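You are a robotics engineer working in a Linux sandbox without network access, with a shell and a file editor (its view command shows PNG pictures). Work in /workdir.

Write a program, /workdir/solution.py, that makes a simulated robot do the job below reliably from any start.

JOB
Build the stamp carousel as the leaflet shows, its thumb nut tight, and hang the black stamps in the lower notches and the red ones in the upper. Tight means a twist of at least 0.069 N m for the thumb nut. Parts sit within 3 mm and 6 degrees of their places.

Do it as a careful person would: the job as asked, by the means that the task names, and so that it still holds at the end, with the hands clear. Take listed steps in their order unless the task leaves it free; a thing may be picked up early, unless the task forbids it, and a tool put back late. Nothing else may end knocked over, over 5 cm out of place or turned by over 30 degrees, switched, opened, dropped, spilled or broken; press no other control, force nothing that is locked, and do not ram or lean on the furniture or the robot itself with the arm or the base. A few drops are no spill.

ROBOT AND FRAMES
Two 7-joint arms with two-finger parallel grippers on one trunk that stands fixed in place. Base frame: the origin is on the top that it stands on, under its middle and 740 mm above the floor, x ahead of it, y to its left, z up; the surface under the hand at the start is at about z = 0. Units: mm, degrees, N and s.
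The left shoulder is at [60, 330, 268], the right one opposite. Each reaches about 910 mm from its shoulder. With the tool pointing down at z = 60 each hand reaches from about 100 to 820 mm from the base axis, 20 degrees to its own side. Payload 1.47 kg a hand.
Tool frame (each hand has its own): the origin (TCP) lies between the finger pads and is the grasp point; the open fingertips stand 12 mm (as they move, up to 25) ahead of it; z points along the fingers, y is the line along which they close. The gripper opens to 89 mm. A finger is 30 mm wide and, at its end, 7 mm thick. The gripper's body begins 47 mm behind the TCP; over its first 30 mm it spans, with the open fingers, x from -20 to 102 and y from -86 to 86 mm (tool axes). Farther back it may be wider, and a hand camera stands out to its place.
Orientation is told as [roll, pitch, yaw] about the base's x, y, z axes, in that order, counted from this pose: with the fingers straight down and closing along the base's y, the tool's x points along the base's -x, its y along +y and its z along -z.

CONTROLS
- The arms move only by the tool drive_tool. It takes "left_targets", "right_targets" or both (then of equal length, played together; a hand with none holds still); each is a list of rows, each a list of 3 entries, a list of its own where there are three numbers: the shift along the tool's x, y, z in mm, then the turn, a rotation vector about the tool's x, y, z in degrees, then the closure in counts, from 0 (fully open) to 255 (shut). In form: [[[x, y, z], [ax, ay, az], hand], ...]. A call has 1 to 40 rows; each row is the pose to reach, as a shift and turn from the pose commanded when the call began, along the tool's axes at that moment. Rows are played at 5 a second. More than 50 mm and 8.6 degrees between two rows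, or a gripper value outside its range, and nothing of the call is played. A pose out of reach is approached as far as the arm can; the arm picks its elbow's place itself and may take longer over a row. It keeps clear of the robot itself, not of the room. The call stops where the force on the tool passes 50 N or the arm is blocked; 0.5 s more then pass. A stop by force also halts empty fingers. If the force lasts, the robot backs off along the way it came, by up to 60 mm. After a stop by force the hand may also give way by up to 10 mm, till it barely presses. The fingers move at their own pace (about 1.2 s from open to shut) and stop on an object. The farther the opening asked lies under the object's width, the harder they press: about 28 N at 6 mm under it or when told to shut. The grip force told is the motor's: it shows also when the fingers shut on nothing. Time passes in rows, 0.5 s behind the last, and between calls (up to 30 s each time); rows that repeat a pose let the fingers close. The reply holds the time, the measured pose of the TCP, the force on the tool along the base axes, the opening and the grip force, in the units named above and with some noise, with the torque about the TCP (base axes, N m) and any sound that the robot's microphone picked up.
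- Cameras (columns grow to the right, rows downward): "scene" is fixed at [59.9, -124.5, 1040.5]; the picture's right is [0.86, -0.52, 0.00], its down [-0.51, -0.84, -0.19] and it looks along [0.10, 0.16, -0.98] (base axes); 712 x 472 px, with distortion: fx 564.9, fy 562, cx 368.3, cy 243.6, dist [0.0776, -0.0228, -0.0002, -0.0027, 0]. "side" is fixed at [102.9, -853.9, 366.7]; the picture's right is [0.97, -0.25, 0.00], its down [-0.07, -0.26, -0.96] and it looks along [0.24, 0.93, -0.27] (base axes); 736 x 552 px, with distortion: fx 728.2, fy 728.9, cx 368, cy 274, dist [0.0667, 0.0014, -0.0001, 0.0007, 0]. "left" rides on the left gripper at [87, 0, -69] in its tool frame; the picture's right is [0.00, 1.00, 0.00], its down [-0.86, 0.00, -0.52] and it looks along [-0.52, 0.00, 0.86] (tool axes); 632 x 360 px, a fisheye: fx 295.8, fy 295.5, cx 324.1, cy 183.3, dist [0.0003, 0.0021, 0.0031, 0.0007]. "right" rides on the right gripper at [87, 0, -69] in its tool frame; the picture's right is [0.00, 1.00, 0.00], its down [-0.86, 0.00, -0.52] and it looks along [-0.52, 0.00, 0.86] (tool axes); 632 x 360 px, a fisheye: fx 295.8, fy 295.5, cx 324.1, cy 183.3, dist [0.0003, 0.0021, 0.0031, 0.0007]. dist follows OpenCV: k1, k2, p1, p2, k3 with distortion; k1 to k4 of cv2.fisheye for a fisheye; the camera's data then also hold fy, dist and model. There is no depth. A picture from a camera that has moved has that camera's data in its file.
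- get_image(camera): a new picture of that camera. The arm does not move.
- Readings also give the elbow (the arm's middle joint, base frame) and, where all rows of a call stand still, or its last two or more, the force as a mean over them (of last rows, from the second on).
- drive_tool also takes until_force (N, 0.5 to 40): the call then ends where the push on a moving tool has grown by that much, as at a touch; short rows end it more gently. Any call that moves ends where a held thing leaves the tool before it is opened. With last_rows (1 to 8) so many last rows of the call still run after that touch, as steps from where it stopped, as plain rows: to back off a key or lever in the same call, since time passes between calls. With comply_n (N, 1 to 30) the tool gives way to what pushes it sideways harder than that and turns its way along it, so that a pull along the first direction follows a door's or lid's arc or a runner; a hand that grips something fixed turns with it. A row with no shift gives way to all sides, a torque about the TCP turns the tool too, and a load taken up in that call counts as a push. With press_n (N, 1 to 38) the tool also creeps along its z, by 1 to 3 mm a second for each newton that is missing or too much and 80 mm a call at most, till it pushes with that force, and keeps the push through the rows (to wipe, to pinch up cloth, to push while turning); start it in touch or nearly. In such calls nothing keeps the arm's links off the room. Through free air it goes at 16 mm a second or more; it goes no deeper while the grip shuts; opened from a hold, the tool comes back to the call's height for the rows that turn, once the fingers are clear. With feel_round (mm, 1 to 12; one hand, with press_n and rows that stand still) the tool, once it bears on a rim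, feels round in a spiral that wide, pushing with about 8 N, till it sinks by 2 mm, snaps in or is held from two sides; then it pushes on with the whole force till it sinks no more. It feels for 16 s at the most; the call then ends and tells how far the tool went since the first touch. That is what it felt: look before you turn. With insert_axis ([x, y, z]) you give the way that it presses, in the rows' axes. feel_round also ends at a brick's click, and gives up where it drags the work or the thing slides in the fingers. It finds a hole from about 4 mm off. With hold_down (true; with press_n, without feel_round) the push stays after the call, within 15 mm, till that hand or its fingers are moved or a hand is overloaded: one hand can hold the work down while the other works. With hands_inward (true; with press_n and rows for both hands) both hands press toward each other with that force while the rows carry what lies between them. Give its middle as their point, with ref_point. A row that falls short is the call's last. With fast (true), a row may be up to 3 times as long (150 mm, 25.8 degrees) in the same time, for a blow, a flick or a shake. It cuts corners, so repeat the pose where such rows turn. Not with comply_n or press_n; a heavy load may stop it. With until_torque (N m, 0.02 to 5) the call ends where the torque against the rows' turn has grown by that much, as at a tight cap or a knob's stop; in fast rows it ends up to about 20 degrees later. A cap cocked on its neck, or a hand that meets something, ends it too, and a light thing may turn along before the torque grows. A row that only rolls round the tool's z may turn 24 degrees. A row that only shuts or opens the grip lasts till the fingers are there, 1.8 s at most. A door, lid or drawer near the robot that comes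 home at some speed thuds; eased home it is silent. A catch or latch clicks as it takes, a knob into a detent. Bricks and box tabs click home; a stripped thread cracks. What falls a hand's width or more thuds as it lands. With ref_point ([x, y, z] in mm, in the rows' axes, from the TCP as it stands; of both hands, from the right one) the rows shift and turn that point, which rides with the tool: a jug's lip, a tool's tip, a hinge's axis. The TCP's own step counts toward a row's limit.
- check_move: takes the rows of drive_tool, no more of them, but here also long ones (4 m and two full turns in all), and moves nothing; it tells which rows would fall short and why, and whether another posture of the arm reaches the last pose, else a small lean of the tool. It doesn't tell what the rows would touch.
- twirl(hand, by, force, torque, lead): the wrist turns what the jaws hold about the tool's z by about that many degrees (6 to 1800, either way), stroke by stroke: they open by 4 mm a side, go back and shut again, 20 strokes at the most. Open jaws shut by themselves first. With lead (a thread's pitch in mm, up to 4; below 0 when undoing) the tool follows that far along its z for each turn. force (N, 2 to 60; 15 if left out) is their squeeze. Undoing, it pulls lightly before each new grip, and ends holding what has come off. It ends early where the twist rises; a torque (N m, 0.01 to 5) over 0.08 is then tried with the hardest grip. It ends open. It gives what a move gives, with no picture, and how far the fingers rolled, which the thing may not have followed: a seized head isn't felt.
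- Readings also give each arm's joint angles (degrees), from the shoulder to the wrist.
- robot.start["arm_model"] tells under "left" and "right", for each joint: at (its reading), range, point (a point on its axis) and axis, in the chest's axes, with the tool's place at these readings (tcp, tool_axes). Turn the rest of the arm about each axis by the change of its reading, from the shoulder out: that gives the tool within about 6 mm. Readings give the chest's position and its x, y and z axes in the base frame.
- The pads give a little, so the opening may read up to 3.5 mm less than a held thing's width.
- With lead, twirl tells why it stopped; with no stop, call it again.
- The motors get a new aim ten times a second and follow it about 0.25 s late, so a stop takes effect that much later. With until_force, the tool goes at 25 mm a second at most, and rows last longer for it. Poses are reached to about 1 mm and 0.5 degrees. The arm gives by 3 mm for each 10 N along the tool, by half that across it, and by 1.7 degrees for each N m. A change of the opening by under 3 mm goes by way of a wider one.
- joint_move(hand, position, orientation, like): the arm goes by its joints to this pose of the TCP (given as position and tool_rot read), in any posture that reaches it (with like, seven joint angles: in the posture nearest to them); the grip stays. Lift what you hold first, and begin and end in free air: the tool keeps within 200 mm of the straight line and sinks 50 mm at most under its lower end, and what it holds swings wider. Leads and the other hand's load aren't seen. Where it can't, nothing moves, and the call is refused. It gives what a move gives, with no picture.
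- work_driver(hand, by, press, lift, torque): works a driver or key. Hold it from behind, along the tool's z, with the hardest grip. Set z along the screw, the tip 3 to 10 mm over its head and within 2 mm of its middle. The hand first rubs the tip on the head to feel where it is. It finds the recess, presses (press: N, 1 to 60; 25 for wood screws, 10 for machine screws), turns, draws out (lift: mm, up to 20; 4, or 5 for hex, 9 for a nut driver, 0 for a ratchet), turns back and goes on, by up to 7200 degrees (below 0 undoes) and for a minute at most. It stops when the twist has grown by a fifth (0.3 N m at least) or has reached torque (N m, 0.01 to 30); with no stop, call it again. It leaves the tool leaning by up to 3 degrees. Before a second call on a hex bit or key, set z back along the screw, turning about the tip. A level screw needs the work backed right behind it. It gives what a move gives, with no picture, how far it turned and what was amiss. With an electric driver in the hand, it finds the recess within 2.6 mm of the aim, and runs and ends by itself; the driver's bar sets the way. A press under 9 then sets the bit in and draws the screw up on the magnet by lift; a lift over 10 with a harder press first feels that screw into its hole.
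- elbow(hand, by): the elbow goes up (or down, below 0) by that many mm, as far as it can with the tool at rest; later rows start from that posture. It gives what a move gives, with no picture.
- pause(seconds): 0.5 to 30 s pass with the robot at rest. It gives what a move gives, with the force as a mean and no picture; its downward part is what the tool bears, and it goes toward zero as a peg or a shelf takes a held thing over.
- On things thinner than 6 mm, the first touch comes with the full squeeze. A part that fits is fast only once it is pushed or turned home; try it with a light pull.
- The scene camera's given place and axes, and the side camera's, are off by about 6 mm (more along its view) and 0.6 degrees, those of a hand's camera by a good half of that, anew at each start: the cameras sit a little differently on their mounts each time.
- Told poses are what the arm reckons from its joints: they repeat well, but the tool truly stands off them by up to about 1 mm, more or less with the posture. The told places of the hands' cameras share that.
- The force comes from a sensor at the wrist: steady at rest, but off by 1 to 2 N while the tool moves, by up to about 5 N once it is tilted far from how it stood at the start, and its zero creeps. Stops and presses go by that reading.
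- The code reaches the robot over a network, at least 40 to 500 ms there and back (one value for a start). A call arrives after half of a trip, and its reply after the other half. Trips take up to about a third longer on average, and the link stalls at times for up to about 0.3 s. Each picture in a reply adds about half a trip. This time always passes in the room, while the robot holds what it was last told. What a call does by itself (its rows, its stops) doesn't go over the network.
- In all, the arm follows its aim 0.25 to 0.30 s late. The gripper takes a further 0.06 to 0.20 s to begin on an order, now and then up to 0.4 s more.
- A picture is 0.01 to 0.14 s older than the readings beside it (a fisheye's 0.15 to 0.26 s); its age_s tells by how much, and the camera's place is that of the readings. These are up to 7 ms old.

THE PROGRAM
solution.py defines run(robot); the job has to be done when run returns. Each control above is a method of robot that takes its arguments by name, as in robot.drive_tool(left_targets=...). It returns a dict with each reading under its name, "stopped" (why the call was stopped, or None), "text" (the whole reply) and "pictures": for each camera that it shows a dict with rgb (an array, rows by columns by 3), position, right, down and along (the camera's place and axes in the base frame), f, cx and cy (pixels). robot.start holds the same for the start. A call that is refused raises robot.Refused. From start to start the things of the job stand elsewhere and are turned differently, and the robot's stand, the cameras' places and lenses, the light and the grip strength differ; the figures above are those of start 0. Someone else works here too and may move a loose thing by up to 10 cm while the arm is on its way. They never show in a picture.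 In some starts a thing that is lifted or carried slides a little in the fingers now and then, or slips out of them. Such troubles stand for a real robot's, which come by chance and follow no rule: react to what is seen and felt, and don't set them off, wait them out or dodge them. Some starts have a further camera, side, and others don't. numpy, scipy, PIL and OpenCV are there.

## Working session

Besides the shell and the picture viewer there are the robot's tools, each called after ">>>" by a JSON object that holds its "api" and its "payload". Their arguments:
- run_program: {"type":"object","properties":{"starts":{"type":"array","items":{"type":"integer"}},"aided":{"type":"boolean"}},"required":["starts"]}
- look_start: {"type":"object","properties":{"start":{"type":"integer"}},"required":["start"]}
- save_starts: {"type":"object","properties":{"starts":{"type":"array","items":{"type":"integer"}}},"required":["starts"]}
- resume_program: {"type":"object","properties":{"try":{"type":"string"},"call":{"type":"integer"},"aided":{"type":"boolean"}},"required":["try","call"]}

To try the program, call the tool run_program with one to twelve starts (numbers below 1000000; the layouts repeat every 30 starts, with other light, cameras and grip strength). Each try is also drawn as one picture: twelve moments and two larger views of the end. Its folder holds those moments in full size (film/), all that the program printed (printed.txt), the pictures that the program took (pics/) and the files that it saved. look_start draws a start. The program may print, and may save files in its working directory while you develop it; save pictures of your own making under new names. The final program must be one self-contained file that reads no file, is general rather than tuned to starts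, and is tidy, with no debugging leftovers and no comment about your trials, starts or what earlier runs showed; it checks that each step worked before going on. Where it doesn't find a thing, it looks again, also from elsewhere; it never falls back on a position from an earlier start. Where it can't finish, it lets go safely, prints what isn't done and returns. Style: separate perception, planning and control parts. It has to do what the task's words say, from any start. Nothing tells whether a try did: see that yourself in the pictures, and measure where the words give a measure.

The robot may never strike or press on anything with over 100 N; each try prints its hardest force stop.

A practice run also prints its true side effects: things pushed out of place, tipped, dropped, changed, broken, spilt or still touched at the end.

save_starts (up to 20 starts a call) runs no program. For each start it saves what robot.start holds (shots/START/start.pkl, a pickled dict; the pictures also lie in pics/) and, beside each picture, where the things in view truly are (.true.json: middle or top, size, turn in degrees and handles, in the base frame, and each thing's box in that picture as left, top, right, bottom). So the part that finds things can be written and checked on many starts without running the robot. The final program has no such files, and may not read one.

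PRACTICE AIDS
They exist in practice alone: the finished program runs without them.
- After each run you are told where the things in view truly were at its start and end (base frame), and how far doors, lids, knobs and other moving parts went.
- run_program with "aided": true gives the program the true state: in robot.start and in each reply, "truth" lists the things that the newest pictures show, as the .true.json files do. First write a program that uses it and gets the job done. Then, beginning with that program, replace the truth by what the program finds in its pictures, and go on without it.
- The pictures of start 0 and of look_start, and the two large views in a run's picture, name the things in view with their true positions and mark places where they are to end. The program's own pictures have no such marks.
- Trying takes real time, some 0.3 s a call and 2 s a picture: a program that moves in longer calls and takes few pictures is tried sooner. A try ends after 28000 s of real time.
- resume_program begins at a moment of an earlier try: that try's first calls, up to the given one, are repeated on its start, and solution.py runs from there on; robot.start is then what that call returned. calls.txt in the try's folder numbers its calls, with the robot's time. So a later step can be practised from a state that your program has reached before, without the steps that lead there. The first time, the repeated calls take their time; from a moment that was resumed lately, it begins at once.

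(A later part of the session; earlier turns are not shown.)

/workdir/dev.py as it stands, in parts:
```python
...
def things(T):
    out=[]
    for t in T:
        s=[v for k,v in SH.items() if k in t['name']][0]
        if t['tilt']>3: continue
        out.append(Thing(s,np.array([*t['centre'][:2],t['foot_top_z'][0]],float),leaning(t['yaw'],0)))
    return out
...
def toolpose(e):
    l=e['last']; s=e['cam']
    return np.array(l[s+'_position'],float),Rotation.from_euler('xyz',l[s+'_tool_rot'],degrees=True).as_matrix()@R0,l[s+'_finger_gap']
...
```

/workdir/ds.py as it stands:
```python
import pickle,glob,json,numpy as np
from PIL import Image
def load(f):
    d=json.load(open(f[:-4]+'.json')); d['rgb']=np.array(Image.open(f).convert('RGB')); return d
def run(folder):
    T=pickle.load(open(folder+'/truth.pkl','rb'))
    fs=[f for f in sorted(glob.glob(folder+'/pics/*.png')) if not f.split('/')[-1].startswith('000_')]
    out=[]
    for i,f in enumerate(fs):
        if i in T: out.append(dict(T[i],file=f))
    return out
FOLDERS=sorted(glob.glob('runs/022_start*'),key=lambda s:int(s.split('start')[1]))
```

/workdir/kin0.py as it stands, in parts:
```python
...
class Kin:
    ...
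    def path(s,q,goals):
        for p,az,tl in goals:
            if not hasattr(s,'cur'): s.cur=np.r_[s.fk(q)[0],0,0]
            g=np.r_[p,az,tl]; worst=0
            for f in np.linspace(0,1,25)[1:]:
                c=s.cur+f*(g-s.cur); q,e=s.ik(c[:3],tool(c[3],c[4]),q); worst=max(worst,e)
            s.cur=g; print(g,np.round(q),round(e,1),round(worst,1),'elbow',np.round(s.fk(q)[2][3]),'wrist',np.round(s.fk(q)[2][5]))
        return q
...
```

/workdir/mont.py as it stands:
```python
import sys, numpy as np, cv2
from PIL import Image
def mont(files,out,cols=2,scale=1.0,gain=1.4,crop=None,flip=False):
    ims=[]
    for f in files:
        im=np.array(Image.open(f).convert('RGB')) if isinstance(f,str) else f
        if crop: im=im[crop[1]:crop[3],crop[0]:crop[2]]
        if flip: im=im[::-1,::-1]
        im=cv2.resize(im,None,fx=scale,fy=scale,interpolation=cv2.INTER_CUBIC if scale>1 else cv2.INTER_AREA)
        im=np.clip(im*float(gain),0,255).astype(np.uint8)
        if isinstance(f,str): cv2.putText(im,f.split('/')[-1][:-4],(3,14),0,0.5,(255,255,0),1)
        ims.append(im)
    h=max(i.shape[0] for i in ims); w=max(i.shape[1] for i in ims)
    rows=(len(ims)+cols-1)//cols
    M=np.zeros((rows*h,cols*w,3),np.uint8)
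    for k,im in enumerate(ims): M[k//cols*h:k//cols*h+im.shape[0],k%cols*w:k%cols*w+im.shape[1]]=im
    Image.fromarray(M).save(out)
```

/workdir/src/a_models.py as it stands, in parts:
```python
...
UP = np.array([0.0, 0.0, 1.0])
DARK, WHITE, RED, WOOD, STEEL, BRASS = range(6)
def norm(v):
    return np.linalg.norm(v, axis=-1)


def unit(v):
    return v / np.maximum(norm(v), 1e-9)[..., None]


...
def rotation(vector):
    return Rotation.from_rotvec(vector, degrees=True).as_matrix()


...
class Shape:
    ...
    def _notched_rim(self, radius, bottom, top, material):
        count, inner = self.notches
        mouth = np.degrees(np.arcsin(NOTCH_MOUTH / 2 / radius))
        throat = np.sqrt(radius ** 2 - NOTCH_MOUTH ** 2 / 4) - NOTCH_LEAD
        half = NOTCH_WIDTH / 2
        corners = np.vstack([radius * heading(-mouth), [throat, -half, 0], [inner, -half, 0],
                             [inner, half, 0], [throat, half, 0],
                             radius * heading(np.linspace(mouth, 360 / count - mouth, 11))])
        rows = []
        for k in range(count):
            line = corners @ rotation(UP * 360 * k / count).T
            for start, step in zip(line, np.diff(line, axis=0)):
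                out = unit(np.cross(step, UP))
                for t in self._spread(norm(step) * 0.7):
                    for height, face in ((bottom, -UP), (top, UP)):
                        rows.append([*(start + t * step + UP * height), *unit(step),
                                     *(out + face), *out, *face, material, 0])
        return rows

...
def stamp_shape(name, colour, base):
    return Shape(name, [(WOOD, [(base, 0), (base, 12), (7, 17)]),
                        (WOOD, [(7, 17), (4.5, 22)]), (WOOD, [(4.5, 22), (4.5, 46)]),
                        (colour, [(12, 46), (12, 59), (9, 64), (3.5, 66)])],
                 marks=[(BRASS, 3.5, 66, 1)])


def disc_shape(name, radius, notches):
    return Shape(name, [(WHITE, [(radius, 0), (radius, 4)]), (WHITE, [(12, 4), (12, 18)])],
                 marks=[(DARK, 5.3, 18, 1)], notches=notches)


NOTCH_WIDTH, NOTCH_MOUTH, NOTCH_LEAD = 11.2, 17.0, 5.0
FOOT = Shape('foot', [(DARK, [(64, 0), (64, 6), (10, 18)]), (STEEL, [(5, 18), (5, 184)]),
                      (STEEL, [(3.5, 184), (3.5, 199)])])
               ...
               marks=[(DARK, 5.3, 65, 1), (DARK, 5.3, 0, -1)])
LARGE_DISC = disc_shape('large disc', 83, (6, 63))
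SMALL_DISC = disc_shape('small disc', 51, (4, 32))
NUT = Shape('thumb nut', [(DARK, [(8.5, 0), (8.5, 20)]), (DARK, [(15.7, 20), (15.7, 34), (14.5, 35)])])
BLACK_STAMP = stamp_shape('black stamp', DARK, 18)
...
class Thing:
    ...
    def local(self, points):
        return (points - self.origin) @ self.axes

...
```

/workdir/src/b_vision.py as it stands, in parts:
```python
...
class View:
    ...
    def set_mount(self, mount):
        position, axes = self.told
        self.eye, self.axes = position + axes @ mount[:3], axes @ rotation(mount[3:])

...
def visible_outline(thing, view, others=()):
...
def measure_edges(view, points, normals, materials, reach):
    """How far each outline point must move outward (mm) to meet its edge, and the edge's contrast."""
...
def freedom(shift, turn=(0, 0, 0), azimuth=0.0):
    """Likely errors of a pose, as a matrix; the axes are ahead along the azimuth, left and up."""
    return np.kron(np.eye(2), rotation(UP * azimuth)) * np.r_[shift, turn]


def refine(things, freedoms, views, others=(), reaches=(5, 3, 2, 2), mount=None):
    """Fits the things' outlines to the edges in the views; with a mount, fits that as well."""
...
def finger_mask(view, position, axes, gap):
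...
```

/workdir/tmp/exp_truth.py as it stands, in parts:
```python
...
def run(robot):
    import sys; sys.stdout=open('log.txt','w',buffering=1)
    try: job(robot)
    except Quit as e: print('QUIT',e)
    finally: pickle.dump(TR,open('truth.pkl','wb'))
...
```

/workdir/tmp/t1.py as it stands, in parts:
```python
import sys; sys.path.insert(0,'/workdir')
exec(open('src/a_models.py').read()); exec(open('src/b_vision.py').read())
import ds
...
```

```bash
cd /workdir && cat > tmp/t4.py <<'EOF'
import sys; sys.path.insert(0,"."); from dev import *
from scipy.optimize import least_squares
for f in ds.FOLDERS:
    r=ds.run(f)
    for side in ('right','left'):
        D=[]
        for e in r:
            if e['cam']!=side or e['tag'] not in('survey','foot','pre sleeve','pre large','pre small','pre black','lifted','hover','hung'): continue
            d=json.load(open(e['file'][:-4]+'.json')); p,R,g=toolpose(e)
            D.append((p,R,np.array(d['position']),np.array([d['right'],d['down'],d['along']]).T))
        p,R,c,A=map(np.array,zip(*D)); A0=R[0].T@A[0]
        def res(x):
            Rw=rotation(x[6:9])
            return np.r_[(p+R@x[:3]+x[3:6]-c).ravel(),(Rotation.from_matrix(Rw@R@A0@rotation(x[9:12])@A.transpose(0,2,1)).as_rotvec(degrees=True)*3).ravel()]
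        s=least_squares(res,np.zeros(12),loss='soft_l1',f_scale=.2); n=len(p)*3
        print(f[9:],side[0],s.x[:9],'res',np.median(abs(s.fun[:n])).round(2),abs(s.fun[:n]).max().round(2),(np.median(abs(s.fun[n:]))/3).round(3),(A0@rotation(s.x[9:]))[:,2],d['f'],d['cx'])
EOF
python tmp/t4.py
```

```text
start1 r [ 86.71  -0.   -69.    -0.98  -0.84   0.49  -0.05  -0.05   0.01] res 0.16 0.75 0.033 [-0.52 -0.    0.86] 295.8 324.1
start1 l [ 86.58  -0.02 -69.24  -1.24  -0.15   0.54  -0.08  -0.04  -0.1 ] res 0.13 1.13 0.03 [-0.52  0.    0.86] 295.8 324.1
start5 r [ 86.7    0.01 -69.28   0.37   1.68   0.26  -0.02  -0.06   0.03] res 0.15 0.65 0.026 [-0.52 -0.    0.86] 295.8 324.1
start5 l [ 86.54  -0.03 -69.48   1.08   1.4    0.49  -0.07  -0.03  -0.05] res 0.14 0.66 0.031 [-0.52  0.    0.86] 295.8 324.1
start6 r [ 86.73   0.   -69.05  -0.95  -1.05   0.42   0.05   0.03  -0.07] res 0.12 0.95 0.025 [-0.52  0.    0.86] 295.8 324.1
start6 l [ 86.59  -0.02 -69.41  -1.36  -0.46   0.34   0.03   0.03  -0.03] res 0.13 0.58 0.026 [-0.52 -0.    0.86] 295.8 324.1
start7 r [ 86.64   0.03 -69.34   1.25   1.23   0.26  -0.06  -0.02   0.  ] res 0.16 0.61 0.023 [-0.52 -0.    0.86] 295.8 324.1
start7 l [ 86.69   0.11 -69.35   1.53   0.65   0.53  -0.09  -0.02  -0.06] res 0.14 0.89 0.029 [-0.52  0.    0.86] 295.8 324.1
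start8 r [ 86.74   0.02 -69.32  -1.24   0.61   0.22   0.     0.05   0.09] res 0.13 0.62 0.027 [-0.52 -0.    0.86] 295.8 324.1
start8 l [ 86.72   0.05 -69.73  -1.     1.03   0.05  -0.02   0.03  -0.  ] res 0.16 0.82 0.023 [-0.52  0.    0.86] 295.8 324.1
start9 r [ 86.61   0.09 -69.37  -1.13   0.77   0.13  -0.     0.04  -0.02] res 0.15 0.94 0.031 [-0.52  0.    0.86] 295.8 324.1
start9 l [ 86.64   0.   -69.51  -0.81   1.14   0.33  -0.02   0.02   0.01] res 0.11 0.89 0.031 [-0.52  0.    0.86] 295.8 324.1
start10 r [ 86.73  -0.05 -69.31  -1.32   0.99   0.3    0.     0.01   0.07] res 0.12 0.59 0.03 [-0.52 -0.    0.86] 295.8 324.1
start10 l [ 86.82  -0.05 -69.23  -0.7    1.42   0.61  -0.     0.    -0.05] res 0.13 0.65 0.032 [-0.52  0.    0.86] 295.8 324.1
start11 r [ 86.64  -0.02 -69.35  -1.22  -0.61   0.16  -0.05   0.06   0.04] res 0.12 0.58 0.025 [-0.52 -0.    0.86] 295.8 324.1
start11 l [ 86.66   0.   -69.17  -1.46   0.06   0.54  -0.07   0.08  -0.03] res 0.1 0.69 0.031 [-0.52  0.    0.86] 295.8 324.1
start12 r [ 86.68  -0.05 -69.24  -1.18  -0.74   0.26   0.03   0.06  -0.06] res 0.14 0.99 0.027 [-0.52 -0.    0.86] 295.8 324.1
start12 l [ 86.69  -0.02 -69.36  -1.41  -0.12   0.4    0.03   0.05  -0.12] res 0.11 0.81 0.026 [-0.52 -0.    0.86] 295.8 324.1
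start13 r [ 86.67  -0.01 -69.32   1.52  -0.61   0.26  -0.04   0.07   0.02] res 0.14 0.66 0.033 [-0.52 -0.    0.86] 295.8 324.1
start13 l [ 86.79   0.12 -69.36   0.88  -1.25   0.52  -0.07   0.09  -0.11] res 0.16 0.95 0.039 [-0.52  0.    0.86] 295.8 324.1
start22 r [ 86.66   0.05 -69.3    0.61  -1.01   0.22  -0.09   0.08   0.15] res 0.12 0.67 0.026 [-0.52 -0.    0.86] 295.8 324.1
start22 l [ 86.7   -0.07 -69.34   0.15  -1.27   0.31  -0.11   0.07   0.09] res 0.09 0.6 0.027 [-0.52 -0.    0.86] 295.8 324.1
start29 r [ 86.61   0.06 -69.58  -1.28   0.14   0.01   0.13   0.01   0.15] res 0.18 1.19 0.034 [-0.52 -0.    0.86] 295.8 324.1
start29 l [ 86.73  -0.26 -69.26  -1.08   0.59   0.54   0.11   0.04   0.01] res 0.16 1.3 0.038 [-0.52  0.    0.86] 295.8 324.1
```

```bash
cd /workdir && cat > tmp/t5.py <<'EOF'
import sys; sys.path.insert(0,"."); from dev import *
t0=np.array([86.68,0,-69.3])
for side in ('left','right'):
  X=[];Y=[]
  for f in ds.FOLDERS:
    r=ds.run(f)
    for e in r:
        if e['cam']!=side or e['tag'] not in('lifted','hover'): continue
        d=json.load(open(e['file'][:-4]+'.json')); p,R,g=toolpose(e); w=np.array(d['position'])-p-R@t0
        c=min((np.array(t['centre'])-p for t in e['truth']),key=lambda v:np.linalg.norm(v*[1,1,.3]))
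        if abs(c@R[:,1])<2.5: X.append(w@R[:,1]); Y.append(c@R[:,1])
  X=np.array(X);Y=np.array(Y); k=np.polyfit(X,Y,1); print(side,len(X),k,'sd',Y.std(),(Y-np.polyval(k,X)).std(),X.std())
r=ds.run(ds.FOLDERS[9])
for e in r[1:75]:
    if e['cam']=='scene': continue
    d=json.load(open(e['file'][:-4]+'.json')); p,R,g=toolpose(e); print(e['cam'][0],e['tag'][:8].ljust(8),p.round(),np.array(d['position'])-p-R@t0)
EOF
python tmp/t5.py
```

```text
left 96 [0.01 0.09] sd 0.319192050677331 0.3189019242788937 1.055733436086959
right 259 [0.02 0.02] sd 0.43280007254178865 0.4324559829063928 1.0240448455415205
r survey   [ 278. -237.  290.] [ 1.17 -0.48  0.2 ]
r survey   [268.  62. 290.] [ 2.17 -0.61  0.93]
r survey   [272.  50. 290.] [ 1.72 -0.7   0.17]
r survey   [285.  52. 291.] [ 1.15 -0.64  0.2 ]
l survey   [271. 139. 290.] [ 0.68 -1.08  0.63]
l survey   [265. 127. 290.] [ 1.1  -1.55  0.4 ]
l survey   [274. 119. 290.] [ 0.87 -1.08  1.37]
l foot     [275. -30. 290.] [ 1.07 -1.24  0.8 ]
l pre slee [364.  77. 183.] [ 0.82 -0.86  0.27]
l at sleev [370.  95.  63.] [ 0.81 -1.06  0.33]
l closed   [369.  96.  63.] [ 1.1  -1.32  0.43]
l lifted   [369.  95. 103.] [ 1.48 -1.17  0.84]
l hover    [284. -13. 277.] [ 0.93 -1.22  0.14]
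l seated   [284. -14.  82.] [ 0.99 -1.35  0.64]
l released [303.  21. 127.] [ 1.37 -1.54  0.44]
l foot     [276. -29. 289.] [ 1.26 -0.92  1.15]
l pre larg [301. 216. 137.] [ 1.19 -0.83 -0.03]
l at large [310. 228.  42.] [ 0.93 -1.2   0.65]
l closed   [310. 229.  42.] [ 0.96 -1.45  0.56]
l lifted   [310. 228.  83.] [ 0.9  -1.21  0.36]
l hover    [282. -18. 257.] [ 1.19 -1.05  0.26]
l seated   [282. -18. 125.] [ 0.99 -1.15  0.66]
l released [299.  13. 174.] [ 1.1  -1.49  0.56]
l foot     [278. -30. 290.] [ 0.95 -1.33  0.45]
l pre slee [166. 286. 182.] [ 0.88 -1.46  1.3 ]
l at sleev [184. 276.  62.] [ 1.02 -1.33  0.63]
l closed   [184. 276.  62.] [ 0.82 -1.33  0.53]
l lifted   [184. 276. 103.] [ 0.91 -1.22  0.54]
l hover    [282. -12. 277.] [ 0.87 -1.32  0.23]
l seated   [282. -12. 164.] [ 1.1  -1.    0.42]
l released [288.  26. 209.] [ 1.29 -1.43  0.32]
l foot     [280. -31. 290.] [ 0.75 -2.08  1.  ]
l pre smal [206.  97. 136.] [ 1.18 -1.29  0.62]
l at small [206. 109.  38.] [ 1.44 -1.2   0.88]
l closed   [206. 108.  39.] [ 1.46 -1.1   0.78]
l lifted   [206. 109.  78.] [ 1.36 -1.4   0.48]
l hover    [280. -20. 253.] [ 0.96 -1.1   0.68]
l seated   [280. -20. 205.] [ 1.14 -1.4   0.38]
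l released [280. -14. 264.] [ 0.86 -1.4   0.34]
r foot     [280. -21. 330.] [ 1.11 -1.    0.4 ]
r pre nut  [169. 216. 153.] [ 1.28 -1.07 -0.2 ]
r at nut   [178. 210.  54.] [ 1.47 -0.38  0.4 ]
r closed   [178. 210.  54.] [ 1.47 -0.28  0.4 ]
r lifted   [178. 211.  94.] [ 1.67 -0.58  0.3 ]
r hover    [280. -22. 268.] [ 1.43 -0.53  0.3 ]
r seated   [280. -22. 252.] [ 1.5  -0.58  0.4 ]
r screwed  [280. -22. 340.] [ 1.26 -0.58  0.4 ]
r pre blac [ 352. -138.  184.] [ 1.21 -0.46  0.72]
r at black [ 361. -145.   84.] [ 1.47 -0.99  0.35]
r closed   [ 361. -145.   84.] [ 1.63 -0.93  0.27]
r lifted   [ 360. -146.  124.] [ 1.97 -0.44  0.37]
r hover    [368. -70. 131.] [ 1.79 -0.77 -0.23]
r in       [342. -55. 129.] [ 1.59 -0.17  0.07]
r hung     [350. -59. 163.] [ 1.42 -0.53  0.25]
r pre blac [ 200. -148.  184.] [ 1.5  -0.92  0.5 ]
r at black [ 211. -149.   83.] [ 1.62 -0.84  0.42]
r closed   [ 211. -149.   84.] [ 1.52 -0.84  0.32]
r lifted   [ 210. -149.  124.] [ 1.72 -0.84  0.12]
r hover    [195. -72. 130.] [ 1.59 -0.78  0.42]
r in       [221. -57. 128.] [ 1.26 -0.74  0.2 ]
r hung     [211. -62. 162.] [ 1.72 -0.25  0.17]
r pre blac [ 279. -211.  184.] [ 1.45 -0.74  0.45]
r at black [ 287. -205.   84.] [ 1.38 -0.83 -0.08]
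r closed   [ 287. -205.   84.] [ 1.48 -0.83  0.02]
r lifted   [ 287. -205.  124.] [ 1.68 -0.43  0.92]
r hover    [193.  28. 130.] [ 1.53 -0.56 -0.03]
r in       [220.  13. 129.] [ 1.41 -0.66  0.15]
r hung     [211.  18. 163.] [ 1.43 -0.16  0.86]
r pre blac [ 355. -268.  184.] [ 1.02 -0.63  0.88]
r at black [ 364. -263.   84.] [ 1.35 -0.98 -0.4 ]
r closed   [ 364. -263.   85.] [ 1.54 -0.83 -0.03]
r lifted   [ 365. -263.  124.] [ 1.28 -0.72  0.37]
r hover    [366.  31. 130.] [ 1.78 -0.88  0.32]
r in       [340.  15. 130.] [ 1.45 -0.84  0.04]
```

```bash
cd /workdir
cat >> dev.py <<'EOF'
_W={}
def woff(e):
    k=(e['file'].split('/pics')[0],e['cam'])
    if k not in _W:
        w=[]
        for x in ds.run(k[0]):
            if x['cam']==k[1]:
                p,R,g=toolpose(x); w.append(np.array(json.load(open(x['file'][:-4]+'.json'))['position'])-p-R@[86.68,0,-69.3])
        _W[k]=np.median(w,0)
    return _W[k]
def mkview(e,mount=np.zeros(6)):
    d=ds.load(e['file'])
    if e['cam']!='scene': d['position']=d['position']-woff(e)
    v=View(d,mount)
    if e['cam']!='scene': v.fingers=finger_mask(v,*toolpose(e))
    return v
EOF
cat > tmp/t2.py <<'EOF'
import sys; sys.path.insert(0,"."); from dev import *
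MT={}; E=[]
for f in ds.FOLDERS:
    r=ds.run(f); W=things(r[0]['truth'])
    for side in ('right','left'):
        V=[mkview(e) for e in r if e['tag']=='survey' and e['cam']==side]
        T=[t for t in W if t.shape in (FOOT,LARGE_DISC,SMALL_DISC)]
        F,m=refine(T,[freedom([10,10,0],[0,0,5]) for t in T],V,[t for t in W if t not in T],reaches=(8,5,3,2,2),mount=np.zeros(6))
        MT[f,side]=m; e=np.array([(a.origin-b.origin)[:2] for a,b in zip(F,T)]).ravel(); E.append(np.r_[e,m])
        print(f[9:],side[0],m,e,np.array([a.yaw-b.yaw for a,b in zip(F,T)])[1:])
E=np.array(E)
for k in (0,1): print(E[k::2].mean(0),E[k::2].std(0))
pickle.dump(MT,open('tmp/mounts.pkl','wb'))
EOF
python tmp/t2.py
```

```text
start1 r [-2.82 -1.63 -3.13 -0.02  0.23  0.11] [-0.29 -0.75  1.17 -0.46  0.7   0.16] [0.01 0.  ]
start1 l [ 0.27 -1.04 -3.27 -0.48  0.14  0.09] [ 0.42 -1.19 -0.75 -0.03 -0.35 -0.88] [0.62 0.66]
start5 r [ 0.64 -0.92 -2.18 -0.02  0.13 -0.16] [0.98 0.58 0.94 1.54 0.67 1.05] [0.09 0.1 ]
start5 l [-0.11 -0.72  1.82 -0.34 -0.1  -0.03] [ 0.31 -1.63  0.69 -0.18 -0.09 -0.53] [ 0.   -0.08]
start6 r [-1.22 -2.38  1.75 -0.3   0.08 -0.04] [1.16 0.32 0.9  2.19 0.73 1.2 ] [-0.39 -0.19]
start6 l [-3.02  1.01 -5.01 -0.64  0.28  0.22] [-0.73 -1.51 -0.96  0.7  -1.4   0.1 ] [-0.38 -0.53]
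start7 r [ 0.91 -0.91  4.68 -0.1   0.23 -0.06] [-0.31 -0.74  0.17  0.15 -0.02  0.53] [-0.41 -0.36]
start7 l [-1.56 -0.08 -2.78 -0.88 -0.03 -0.03] [-0.28 -1.2   0.17 -0.15 -0.06 -0.  ] [-0.31 -0.29]
start8 r [ 0.97 -0.61 -1.37  0.18 -0.15  0.87] [-0.6  -1.7   0.07 -0.78 -0.26 -0.65] [-0.03  0.02]
start8 l [ 2.67 -0.5  10.24 -0.41  0.23  0.02] [-0.92 -1.31 -0.31  0.09 -0.87  0.08] [-0.05 -0.05]
start9 r [-0.58 -2.37  1.12  0.03 -0.11  0.36] [-0.75 -0.45 -0.15  0.12 -0.89 -0.28] [-0.34 -0.25]
start9 l [-0.77  0.61 -8.1  -0.42  0.23  0.11] [-0.63 -0.99 -0.93  0.4  -1.54 -0.54] [-0.01 -0.04]
start10 r [0.26 3.24 3.88 0.01 0.22 0.09] [-0.95  0.22 -0.21  1.1  -0.51  1.  ] [0.54 0.45]
start10 l [-2.17 -1.11 -1.06 -0.    0.33  0.17] [-1.4  -1.1   0.5  -0.04 -0.68  0.32] [0.23 0.23]
start11 r [-0.18  1.49  1.37 -0.14  0.23 -0.14] [ 0.5  -1.49  0.33 -0.34  0.01 -0.9 ] [0.03 0.11]
start11 l [-1.01 -1.6   2.28 -0.39 -0.06 -0.  ] [-1.08 -1.3  -0.08  0.   -1.21 -0.06] [-0.21 -0.23]
start12 r [-4.18  3.05 -4.07 -0.16  0.46 -0.19] [-0.   -0.07  0.27  0.82 -0.11  0.5 ] [-0.03  0.02]
start12 l [-1.52 -0.55 -3.61 -0.2   0.13  0.12] [-0.64 -0.76 -0.86  0.74 -1.56  0.27] [0.09 0.09]
start13 r [ 2.95  0.58 -0.7   0.33  0.05  0.18] [-0.98 -1.76 -0.64 -0.61 -0.85 -0.  ] [-0.4 -0.4]
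start13 l [ 1.05 -2.49 -0.19 -0.39  0.2   0.08] [-0.45 -2.61 -0.86 -0.7  -1.41 -0.18] [-0.38 -0.52]
start22 r [-3.66  0.92 -5.79 -0.18  0.16  0.16] [-0.31  0.86  0.39  1.79 -0.25  1.26] [0.48 0.49]
start22 l [-0.88 -6.08 -6.78 -0.29  0.33  0.08] [-1.68 -1.82 -0.4  -0.84 -1.6  -0.87] [0.33 0.26]
start29 r [ 1.78 -4.8   3.47 -0.15  0.11 -0.18] [-0.7   0.99 -0.24  1.93 -0.58  1.38] [-0.55 -0.45]
start29 l [-1.86  1.8  -5.28 -0.57 -0.01  0.01] [-2.04  0.37 -0.68  1.45 -1.62  1.22] [-0.71 -0.65]
[-0.19 -0.33  0.25  0.62 -0.11  0.44 -0.43 -0.36 -0.08 -0.04  0.14  0.08] [0.69 0.93 0.52 1.03 0.55 0.74 2.09 2.25 3.19 0.16 0.16 0.29]
[-0.76 -1.25 -0.37  0.12 -1.03 -0.09 -0.74 -0.9  -1.81 -0.42  0.14  0.07] [0.7  0.67 0.55 0.6  0.57 0.56 1.48 1.92 4.75 0.21 0.15 0.08]
```

```bash
cd /workdir && cat > tmp/t6.py <<'EOF'
import sys; sys.path.insert(0,"."); from dev import *
from collections import defaultdict
from multiprocessing import Pool
def one(f):
    r=ds.run(f); out=[]; MT={}; old=pickle.load(open('tmp/mounts.pkl','rb'))
    for side in ('right','left'):
        es=[e for e in r if e['cam']==side and (e['tag'] in('survey','foot') or e['tag'].startswith(('pre','at')))][:16]
        m=old[f,side]; V=[mkview(e,m) for e in es]; Ws=[things(e['truth']) for e in es]
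        for it in range(4):
            A=[];G=[];Wt=[]
            for v,W in zip(V,Ws):
                v.set_mount(m)
                for t in W:
                    if t.shape is SLEEVE or t.origin[2]>9: continue
                    P,N,M=visible_outline(t,v,[o for o in W if o is not t])
                    if not len(P): continue
                    g,c,px=measure_edges(v,P,N,M,5 if it<2 else 3)
                    A.append(-np.c_[N@v.axes,np.radians(np.cross(P-v.eye,N))@v.axes]/px[:,None]); G.append(g/px); Wt.append(np.clip((c-4)/16,0,1)*np.isin(M,(DARK,WHITE,RED))*np.minimum(1,px/.6)**2)
                    if it==3:
                        L=t.local(P); n=N@t.axes; rr=norm(L[:,:2]); out.append((t.shape.name,np.c_[rr,L[:,2],dot(n[:,:2],L[:,:2])/rr,n[:,2],g,c,px,M]))
            A=np.vstack(A);G=np.concatenate(G);Wt=np.concatenate(Wt); s=np.zeros(6)
            for k in range(5):
                w=Wt/(1+((G-A@s)/1.)**2)**2; s=np.linalg.solve((A.T*w)@A,A.T@(w*G))
            m=m+s
        MT[f,side]=m
    return out,MT
if __name__=='__main__':
    R=Pool(2).map(one,ds.FOLDERS); D=defaultdict(list); MT={}
    for o,m in R:
        MT.update(m)
        for n,a in o: D[n].append(a)
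    pickle.dump(MT,open('tmp/mounts_true.pkl','wb')); pickle.dump(dict(D),open('tmp/res.pkl','wb'))
    M=np.array(list(MT.values())); print(M[::2].mean(0),M[::2].std(0),M[1::2].mean(0),M[1::2].std(0))
    for n,a in D.items():
        a=np.vstack(a); a=a[a[:,5]>0]
        key=np.round(a[:,:2],1)
        if 'disc' in n: key[:,0]=np.where(a[:,0]<13,key[:,0],np.where(a[:,2]/np.sqrt(1-a[:,3]**2+1e-9)>.97,99,np.where(a[:,0]<(64 if 'large' in n else 33),50,70)))
        for k in np.unique(key,axis=0):
            b=a[(key==k).all(1)]; tot=len(b); b=b[b[:,5]>7]
            if len(b)<300: continue
            X=np.c_[b[:,2] if k[0]!=70 else np.sqrt(1-b[:,3]**2),b[:,3]]; s=np.zeros(2)
            for it in range(6): w=1/(1+((b[:,4]-X@s)/.7)**2)**2; s=np.linalg.solve((X.T*w)@X+np.eye(2)*3,X.T@(w*b[:,4]))
            print(n.ljust(12),k,len(b),'/',tot,'dr,dz',s,'nz %.2f'%b[:,3].mean(),'med gap %.2f'%np.median(b[:,4]),'mad %.2f'%np.median(abs(b[:,4]-X@s)),'contrast %.0f'%np.median(b[:,5]))
EOF
export OMP_NUM_THREADS=1 OPENBLAS_NUM_THREADS=1; time python tmp/t6.py
```

```text
[-0.78 -1.74  1.64 -0.18  0.17  0.02] [2.15 2.03 3.32 0.21 0.19 0.25] [ 0.27  0.19 -0.27 -0.11  0.03 -0.08] [1.7  1.84 4.73 0.32 0.17 0.2 ]
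foot         [  3.5 199. ] 593 / 682 dr,dz [-0.74 -0.63] nz 0.44 med gap -0.96 mad 0.46 contrast 24
foot         [64.  0.] 5247 / 5301 dr,dz [-0.31  1.02] nz -0.35 med gap -0.63 mad 0.49 contrast 31
foot         [64.   1.5] 412 / 413 dr,dz [-0.31  0.  ] nz 0.00 med gap -0.33 mad 0.54 contrast 28
foot         [64.   4.5] 409 / 410 dr,dz [-0.26  0.  ] nz 0.00 med gap -0.27 mad 0.49 contrast 29
foot         [64.  6.] 7034 / 7090 dr,dz [-0.37  0.87] nz 0.36 med gap -0.00 mad 0.46 contrast 36
large disc   [ 5.3 18. ] 1287 / 1287 dr,dz [-0.26 -0.02] nz 0.02 med gap -0.27 mad 0.46 contrast 58
large disc   [70.  0.] 3149 / 3310 dr,dz [-0.37  1.41] nz -0.27 med gap -0.82 mad 0.63 contrast 40
large disc   [70.  4.] 3849 / 3851 dr,dz [-0.24  0.03] nz 0.34 med gap -0.29 mad 0.56 contrast 38
large disc   [99.  0.] 3275 / 3380 dr,dz [0.06 1.37] nz -0.21 med gap -0.32 mad 0.61 contrast 41
large disc   [99.  4.] 10826 / 10838 dr,dz [-0.23 -0.03] nz 0.41 med gap -0.26 mad 0.42 contrast 35
black stamp  [ 3.5 66. ] 11292 / 11648 dr,dz [-0.34 -0.86] nz 0.01 med gap -0.27 mad 0.43 contrast 27
black stamp  [ 4.5 30.4] 371 / 382 dr,dz [-0.19  0.  ] nz 0.00 med gap -0.27 mad 0.34 contrast 22
black stamp  [ 4.5 32.8] 684 / 697 dr,dz [-0.18  0.  ] nz 0.00 med gap -0.21 mad 0.36 contrast 21
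black stamp  [ 4.5 35.2] 876 / 907 dr,dz [-0.18  0.  ] nz 0.00 med gap -0.17 mad 0.41 contrast 19
black stamp  [ 4.5 37.6] 383 / 414 dr,dz [-0.18  0.  ] nz 0.00 med gap -0.22 mad 0.36 contrast 21
black stamp  [ 9. 64.] 5506 / 5735 dr,dz [ 0.45 -0.98] nz 0.69 med gap -0.44 mad 0.45 contrast 33
black stamp  [ 9.7 62.8] 838 / 844 dr,dz [-0.09 -0.06] nz 0.51 med gap -0.14 mad 0.40 contrast 39
black stamp  [ 9.8 62.8] 969 / 977 dr,dz [-0.07 -0.04] nz 0.51 med gap -0.11 mad 0.43 contrast 39
black stamp  [11.2 60.2] 945 / 952 dr,dz [0.04 0.02] nz 0.51 med gap -0.00 mad 0.41 contrast 41
black stamp  [11.3 60.2] 893 / 899 dr,dz [0.01 0.01] nz 0.51 med gap -0.02 mad 0.41 contrast 41
black stamp  [12. 46.] 15484 / 15581 dr,dz [-0.87 -0.29] nz -0.48 med gap -0.62 mad 0.40 contrast 34
black stamp  [12.  47.3] 2136 / 2140 dr,dz [-0.76  0.  ] nz 0.00 med gap -0.87 mad 0.47 contrast 38
black stamp  [12.  49.9] 2140 / 2140 dr,dz [-0.69  0.  ] nz 0.00 med gap -0.79 mad 0.43 contrast 39
black stamp  [12.  52.5] 2125 / 2126 dr,dz [-0.6  0. ] nz 0.00 med gap -0.68 mad 0.41 contrast 40
black stamp  [12.  55.1] 2110 / 2112 dr,dz [-0.5  0. ] nz 0.00 med gap -0.57 mad 0.40 contrast 41
black stamp  [12.  57.7] 2084 / 2092 dr,dz [-0.43  0.  ] nz 0.00 med gap -0.48 mad 0.39 contrast 43
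black stamp  [12. 59.] 7352 / 7363 dr,dz [-0.52  0.68] nz 0.28 med gap -0.35 mad 0.37 contrast 45
black stamp  [18.  0.] 17786 / 18967 dr,dz [-0.56  0.01] nz -0.43 med gap -0.53 mad 0.50 contrast 16
black stamp  [18.   1.2] 1724 / 1867 dr,dz [-0.26  0.  ] nz 0.00 med gap -0.30 mad 0.65 contrast 13
black stamp  [18.   3.6] 1721 / 1880 dr,dz [-0.14  0.  ] nz 0.00 med gap -0.14 mad 0.64 contrast 13
black stamp  [18.  6.] 1736 / 1902 dr,dz [-0.06  0.  ] nz 0.00 med gap -0.04 mad 0.63 contrast 13
black stamp  [18.   8.4] 1746 / 1915 dr,dz [0.01 0.  ] nz 0.00 med gap 0.02 mad 0.61 contrast 12
black stamp  [18.  10.8] 1763 / 1918 dr,dz [-0.03  0.  ] nz 0.00 med gap -0.06 mad 0.59 contrast 13
black stamp  [18. 12.] 16022 / 17171 dr,dz [-0.22 -0.61] nz 0.41 med gap -0.52 mad 0.54 contrast 13
small disc   [ 5.3 18. ] 2245 / 2257 dr,dz [-0.31 -0.26] nz 0.02 med gap -0.34 mad 0.42 contrast 66
small disc   [70.  0.] 3522 / 3597 dr,dz [-0.11  3.17] nz -0.26 med gap -1.00 mad 0.48 contrast 47
small disc   [70.  4.] 4026 / 4048 dr,dz [-0.24 -0.08] nz 0.35 med gap -0.23 mad 0.40 contrast 41
small disc   [99.  0.] 4917 / 5000 dr,dz [-0.15  3.09] nz -0.23 med gap -0.78 mad 0.40 contrast 45
small disc   [99.  4.] 9770 / 9779 dr,dz [-0.2  -0.21] nz 0.37 med gap -0.27 mad 0.39 contrast 41
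red stamp    [ 3.5 66. ] 7783 / 8264 dr,dz [-0.38 -0.86] nz -0.02 med gap -0.29 mad 0.43 contrast 23
red stamp    [ 4.5 28. ] 635 / 656 dr,dz [-0.2  0. ] nz 0.00 med gap -0.20 mad 0.46 contrast 20
red stamp    [ 4.5 30.4] 856 / 888 dr,dz [-0.18  0.  ] nz 0.00 med gap -0.20 mad 0.45 contrast 21
red stamp    [ 4.5 32.8] 1018 / 1046 dr,dz [-0.12  0.  ] nz 0.00 med gap -0.05 mad 0.53 contrast 25
red stamp    [ 4.5 35.2] 678 / 698 dr,dz [-0.1  0. ] nz 0.00 med gap 0.02 mad 0.50 contrast 27
red stamp    [ 4.5 37.6] 324 / 336 dr,dz [-0.08  0.  ] nz 0.00 med gap 0.02 mad 0.41 contrast 28
red stamp    [ 9. 64.] 4448 / 4454 dr,dz [ 0.41 -0.97] nz 0.70 med gap -0.43 mad 0.43 contrast 33
red stamp    [ 9.7 62.8] 635 / 635 dr,dz [-0.14 -0.09] nz 0.51 med gap -0.19 mad 0.41 contrast 38
red stamp    [ 9.8 62.8] 735 / 736 dr,dz [-0.08 -0.05] nz 0.51 med gap -0.11 mad 0.37 contrast 38
red stamp    [11.2 60.2] 728 / 728 dr,dz [-0.03 -0.02] nz 0.51 med gap -0.05 mad 0.37 contrast 40
red stamp    [11.3 60.2] 655 / 655 dr,dz [-0.02 -0.01] nz 0.51 med gap -0.06 mad 0.41 contrast 39
red stamp    [12. 46.] 11186 / 11211 dr,dz [-0.83 -0.22] nz -0.50 med gap -0.63 mad 0.41 contrast 31
red stamp    [12.  47.3] 1584 / 1586 dr,dz [-0.7  0. ] nz 0.00 med gap -0.81 mad 0.45 contrast 34
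red stamp    [12.  49.9] 1595 / 1596 dr,dz [-0.64  0.  ] nz 0.00 med gap -0.74 mad 0.44 contrast 36
red stamp    [12.  52.5] 1586 / 1587 dr,dz [-0.6  0. ] nz 0.00 med gap -0.66 mad 0.43 contrast 38
red stamp    [12.  55.1] 1569 / 1569 dr,dz [-0.51  0.  ] nz 0.00 med gap -0.55 mad 0.41 contrast 39
red stamp    [12.  57.7] 1541 / 1542 dr,dz [-0.46  0.  ] nz 0.00 med gap -0.51 mad 0.41 contrast 40
red stamp    [12. 59.] 5345 / 5348 dr,dz [-0.55  0.64] nz 0.28 med gap -0.39 mad 0.38 contrast 41
red stamp    [13.  0.] 9315 / 10150 dr,dz [-0.7  -0.26] nz -0.46 med gap -0.50 mad 0.45 contrast 14
red stamp    [13.   1.2] 1125 / 1285 dr,dz [-0.43  0.  ] nz 0.00 med gap -0.48 mad 0.51 contrast 13
red stamp    [13.   3.6] 1144 / 1285 dr,dz [-0.35  0.  ] nz 0.00 med gap -0.36 mad 0.48 contrast 13
red stamp    [13.  6.] 1154 / 1300 dr,dz [-0.26  0.  ] nz 0.00 med gap -0.24 mad 0.47 contrast 13
red stamp    [13.   8.4] 1171 / 1313 dr,dz [-0.18  0.  ] nz 0.00 med gap -0.17 mad 0.46 contrast 13
red stamp    [13.  10.8] 1201 / 1341 dr,dz [-0.23  0.  ] nz 0.00 med gap -0.25 mad 0.45 contrast 14
red stamp    [13. 12.] 6440 / 6900 dr,dz [-0.32 -0.72] nz 0.36 med gap -0.65 mad 0.51 contrast 15
thumb nut    [8.5 0. ] 1061 / 1066 dr,dz [0.49 0.09] nz -0.52 med gap 0.34 mad 0.48 contrast 24
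thumb nut    [14.5 35. ] 478 / 479 dr,dz [-0.92 -0.61] nz 0.89 med gap -0.97 mad 0.42 contrast 34
thumb nut    [15.7 20. ] 2030 / 2058 dr,dz [-0.42  0.53] nz -0.34 med gap -0.64 mad 0.61 contrast 29
thumb nut    [15.7 21.2] 321 / 321 dr,dz [-0.38  0.  ] nz 0.00 med gap -0.48 mad 0.52 contrast 38
thumb nut    [15.7 23.5] 321 / 321 dr,dz [-0.28  0.  ] nz 0.00 med gap -0.37 mad 0.48 contrast 39
thumb nut    [15.7 25.8] 320 / 320 dr,dz [-0.21  0.  ] nz 0.00 med gap -0.25 mad 0.47 contrast 40
thumb nut    [15.7 28.2] 315 / 315 dr,dz [-0.18  0.  ] nz 0.00 med gap -0.20 mad 0.48 contrast 41
thumb nut    [15.7 30.5] 314 / 314 dr,dz [-0.15  0.  ] nz 0.00 med gap -0.18 mad 0.53 contrast 40
thumb nut    [15.7 32.8] 312 / 312 dr,dz [-0.19  0.  ] nz 0.00 med gap -0.21 mad 0.50 contrast 40
thumb nut    [15.7 34. ] 2524 / 2526 dr,dz [-0.41 -1.34] nz 0.36 med gap -1.01 mad 0.51 contrast 40
real	0m24.137s
user	0m45.350s
sys	0m0.702s
```

```bash
cd /workdir && python - <<'EOF'
s=open('src/a_models.py').read()
s=s.replace("""                        rows.append([*(start + t * step + UP * height), *unit(step),
                                     *(out + face), *out, *face, material, 0])""","""                        rows.append([*(start + t * step + UP * height), *unit(step),
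                                     *out, *face, 0, 0, 0, material, 0])""")
s=s.replace("""[(WOOD, [(base, 0), (base, 12), (7, 17)]),
                        (WOOD, [(7, 17), (4.5, 22)]), (WOOD, [(4.5, 22), (4.5, 46)]),
                        (colour, [(12, 46), (12, 59), (9, 64), (3.5, 66)])],
                 marks=[(BRASS, 3.5, 66, 1)])""","""[(WOOD, [(base - 0.6, 0), (base - 0.1, 11.2), (7, 17)]),
                        (WOOD, [(7, 17), (4.4, 22)]), (WOOD, [(4.4, 22), (4.4, 46)]),
                        (colour, [(11.2, 46), (11.6, 59.5), (9.3, 63.2), (3.2, 65.3)])],
                 marks=[(BRASS, 3.2, 65.3, 1)])""")
s=s.replace("(DARK, 5.3,","(DARK, 5.1,").replace("'large disc', 83,","'large disc', 82.8,").replace("'small disc', 51,","'small disc', 50.8,")
s=s.replace("[(64, 0), (64, 6), (10, 18)]","[(63.7, 0.5), (63.7, 6.8), (10, 18)]").replace("11.2, 17.0, 5.0","11.6, 17.0, 5.0")
s=s.replace("[(8.5, 0), (8.5, 20)]), (DARK, [(15.7, 20), (15.7, 34), (14.5, 35)])","[(9, 0), (9, 20.5)]), (DARK, [(15.4, 20.5), (15.5, 32.7), (13.6, 34.6)])")
open('src/a_models.py','w').write(s)
EOF
export OMP_NUM_THREADS=1 OPENBLAS_NUM_THREADS=1; python tmp/t2.py | tail -2; python tmp/t6.py | awk '{ if ($0 !~ /nz 0.00/) print }'
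```

```text
[-0.26 -0.07  0.21 -0.28  0.25  0.18 -0.02 -0.21  1.06 -0.01  0.06  0.1 ] [0.71 0.88 0.52 1.05 0.58 0.75 2.14 2.5  3.19 0.2  0.16 0.3 ]
[-0.87 -0.39 -0.58 -0.38 -0.59  0.07 -0.8  -0.6  -0.37 -0.36  0.14  0.08] [0.7  0.66 0.56 0.61 0.57 0.54 1.48 1.9  4.73 0.21 0.15 0.08]
[-0.64 -1.34  1.47 -0.14  0.14  0.  ] [2.07 2.02 3.23 0.2  0.18 0.26] [ 0.16  0.12 -0.24 -0.15  0.06 -0.1 ] [1.71 1.82 4.73 0.32 0.17 0.2 ]
foot         [  3.5 199. ] 597 / 687 dr,dz [-0.67 -0.61] nz 0.44 med gap -0.86 mad 0.41 contrast 25
foot         [63.7  0.5] 5196 / 5262 dr,dz [-0.1   0.64] nz -0.35 med gap -0.31 mad 0.46 contrast 31
foot         [63.7  6.8] 7026 / 7087 dr,dz [-0.15  0.49] nz 0.36 med gap 0.06 mad 0.44 contrast 36
large disc   [ 5.1 18. ] 1288 / 1288 dr,dz [-0.1  -0.03] nz 0.02 med gap -0.13 mad 0.44 contrast 58
large disc   [70.  4.] 7432 / 7438 dr,dz [ 0.09 -0.15] nz 0.01 med gap 0.07 mad 0.51 contrast 39
large disc   [99.  4.] 14374 / 14384 dr,dz [ 0.04 -0.16] nz 0.25 med gap -0.01 mad 0.45 contrast 36
black stamp  [ 3.2 65.3] 11406 / 11695 dr,dz [-0.02  0.04] nz 0.01 med gap -0.01 mad 0.44 contrast 28
black stamp  [ 9.3 63.2] 5543 / 5697 dr,dz [ 0.25 -0.13] nz 0.70 med gap 0.02 mad 0.46 contrast 33
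black stamp  [ 9.9 62.3] 1788 / 1798 dr,dz [0.16 0.1 ] nz 0.53 med gap 0.16 mad 0.41 contrast 39
black stamp  [11.  60.4] 1786 / 1797 dr,dz [0.21 0.13] nz 0.53 med gap 0.20 mad 0.42 contrast 40
black stamp  [11.2 46. ] 14186 / 14279 dr,dz [-0.12 -0.05] nz -0.50 med gap -0.08 mad 0.38 contrast 34
black stamp  [11.2 47.4] 2140 / 2144 dr,dz [-0.12  0.  ] nz -0.03 med gap -0.16 mad 0.44 contrast 37
black stamp  [11.3 50. ] 2161 / 2161 dr,dz [-0.1  0. ] nz -0.03 med gap -0.15 mad 0.41 contrast 38
black stamp  [11.4 52.8] 2128 / 2129 dr,dz [-0.08  0.  ] nz -0.03 med gap -0.11 mad 0.39 contrast 40
black stamp  [11.5 55.4] 2121 / 2125 dr,dz [-0.03  0.  ] nz -0.03 med gap -0.06 mad 0.39 contrast 41
black stamp  [11.6 58.2] 2072 / 2082 dr,dz [-0.03  0.  ] nz -0.03 med gap -0.04 mad 0.37 contrast 43
black stamp  [11.6 59.5] 7716 / 7726 dr,dz [-0.14  0.56] nz 0.28 med gap -0.01 mad 0.36 contrast 45
black stamp  [17.4  0. ] 16749 / 17883 dr,dz [-0.12  0.1 ] nz -0.45 med gap -0.15 mad 0.48 contrast 17
black stamp  [17.5  1.4] 1724 / 1873 dr,dz [ 0.14 -0.01] nz -0.04 med gap 0.17 mad 0.61 contrast 13
black stamp  [17.6  4.2] 1735 / 1896 dr,dz [ 0.2  -0.01] nz -0.04 med gap 0.25 mad 0.60 contrast 13
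black stamp  [17.7  7. ] 1739 / 1906 dr,dz [ 0.25 -0.01] nz -0.04 med gap 0.29 mad 0.61 contrast 13
black stamp  [17.8  9.8] 1740 / 1920 dr,dz [ 0.22 -0.01] nz -0.04 med gap 0.24 mad 0.58 contrast 12
black stamp  [17.9 11.2] 17157 / 18480 dr,dz [-0.03  0.19] nz 0.39 med gap 0.00 mad 0.56 contrast 13
small disc   [ 5.1 18. ] 2255 / 2267 dr,dz [-0.13 -0.2 ] nz 0.02 med gap -0.16 mad 0.42 contrast 66
small disc   [70.  4.] 7911 / 7963 dr,dz [ 0.08 -0.19] nz 0.02 med gap 0.07 mad 0.40 contrast 44
small disc   [99.  4.] 15536 / 15543 dr,dz [ 0.06 -0.25] nz 0.12 med gap 0.03 mad 0.36 contrast 43
red stamp    [ 3.2 65.3] 7871 / 8319 dr,dz [-0.07  0.06] nz -0.02 med gap -0.03 mad 0.44 contrast 24
red stamp    [ 9.3 63.2] 4435 / 4437 dr,dz [ 0.28 -0.17] nz 0.71 med gap 0.04 mad 0.42 contrast 33
red stamp    [ 9.9 62.3] 1365 / 1366 dr,dz [0.15 0.09] nz 0.53 med gap 0.15 mad 0.38 contrast 39
red stamp    [11.  60.4] 1367 / 1368 dr,dz [0.18 0.11] nz 0.53 med gap 0.18 mad 0.39 contrast 40
red stamp    [11.2 46. ] 10373 / 10399 dr,dz [-0.09  0.  ] nz -0.51 med gap -0.11 mad 0.39 contrast 31
red stamp    [11.2 47.4] 1602 / 1603 dr,dz [-0.04  0.  ] nz -0.03 med gap -0.11 mad 0.44 contrast 34
red stamp    [11.3 50. ] 1603 / 1604 dr,dz [-0.04  0.  ] nz -0.03 med gap -0.09 mad 0.42 contrast 36
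red stamp    [11.4 52.8] 1583 / 1584 dr,dz [-0.06  0.  ] nz -0.03 med gap -0.09 mad 0.41 contrast 37
red stamp    [11.5 55.4] 1564 / 1564 dr,dz [-0.05  0.  ] nz -0.03 med gap -0.05 mad 0.39 contrast 39
red stamp    [11.6 58.2] 1549 / 1550 dr,dz [-0.05  0.  ] nz -0.03 med gap -0.08 mad 0.38 contrast 40
red stamp    [11.6 59.5] 5616 / 5619 dr,dz [-0.15  0.47] nz 0.27 med gap -0.05 mad 0.37 contrast 41
red stamp    [12.4  0. ] 8577 / 9302 dr,dz [-0.18 -0.05] nz -0.48 med gap -0.13 mad 0.44 contrast 14
red stamp    [12.5  1.4] 1118 / 1288 dr,dz [ 0.01 -0.  ] nz -0.04 med gap 0.02 mad 0.52 contrast 13
red stamp    [12.6  4.2] 1150 / 1293 dr,dz [ 0.03 -0.  ] nz -0.04 med gap 0.07 mad 0.48 contrast 13
red stamp    [12.7  7. ] 1176 / 1314 dr,dz [ 0.04 -0.  ] nz -0.04 med gap 0.07 mad 0.47 contrast 13
red stamp    [12.8  9.8] 1186 / 1330 dr,dz [ 0. -0.] nz -0.04 med gap 0.00 mad 0.45 contrast 13
red stamp    [12.9 11.2] 6519 / 7035 dr,dz [-0.17  0.17] nz 0.33 med gap -0.18 mad 0.52 contrast 15
thumb nut    [9. 0.] 1235 / 1246 dr,dz [0.08 0.15] nz -0.51 med gap -0.04 mad 0.45 contrast 23
thumb nut    [13.6 34.6] 644 / 644 dr,dz [-0.21 -0.22] nz 0.85 med gap -0.32 mad 0.37 contrast 38
thumb nut    [15.4 20.5] 1948 / 1970 dr,dz [-0.22  0.24] nz -0.34 med gap -0.34 mad 0.56 contrast 30
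thumb nut    [15.4 21.7] 324 / 324 dr,dz [-0.13  0.  ] nz -0.01 med gap -0.18 mad 0.52 contrast 38
thumb nut    [15.4 24.2] 324 / 324 dr,dz [-0.04  0.  ] nz -0.01 med gap -0.05 mad 0.51 contrast 39
thumb nut    [15.5 29. ] 314 / 314 dr,dz [ 0.03 -0.  ] nz -0.01 med gap 0.05 mad 0.50 contrast 42
thumb nut    [15.5 31.5] 312 / 312 dr,dz [ 0.02 -0.  ] nz -0.01 med gap 0.04 mad 0.51 contrast 41
thumb nut    [15.5 32.7] 2456 / 2456 dr,dz [-0.07 -0.65] nz 0.34 med gap -0.31 mad 0.46 contrast 40
```

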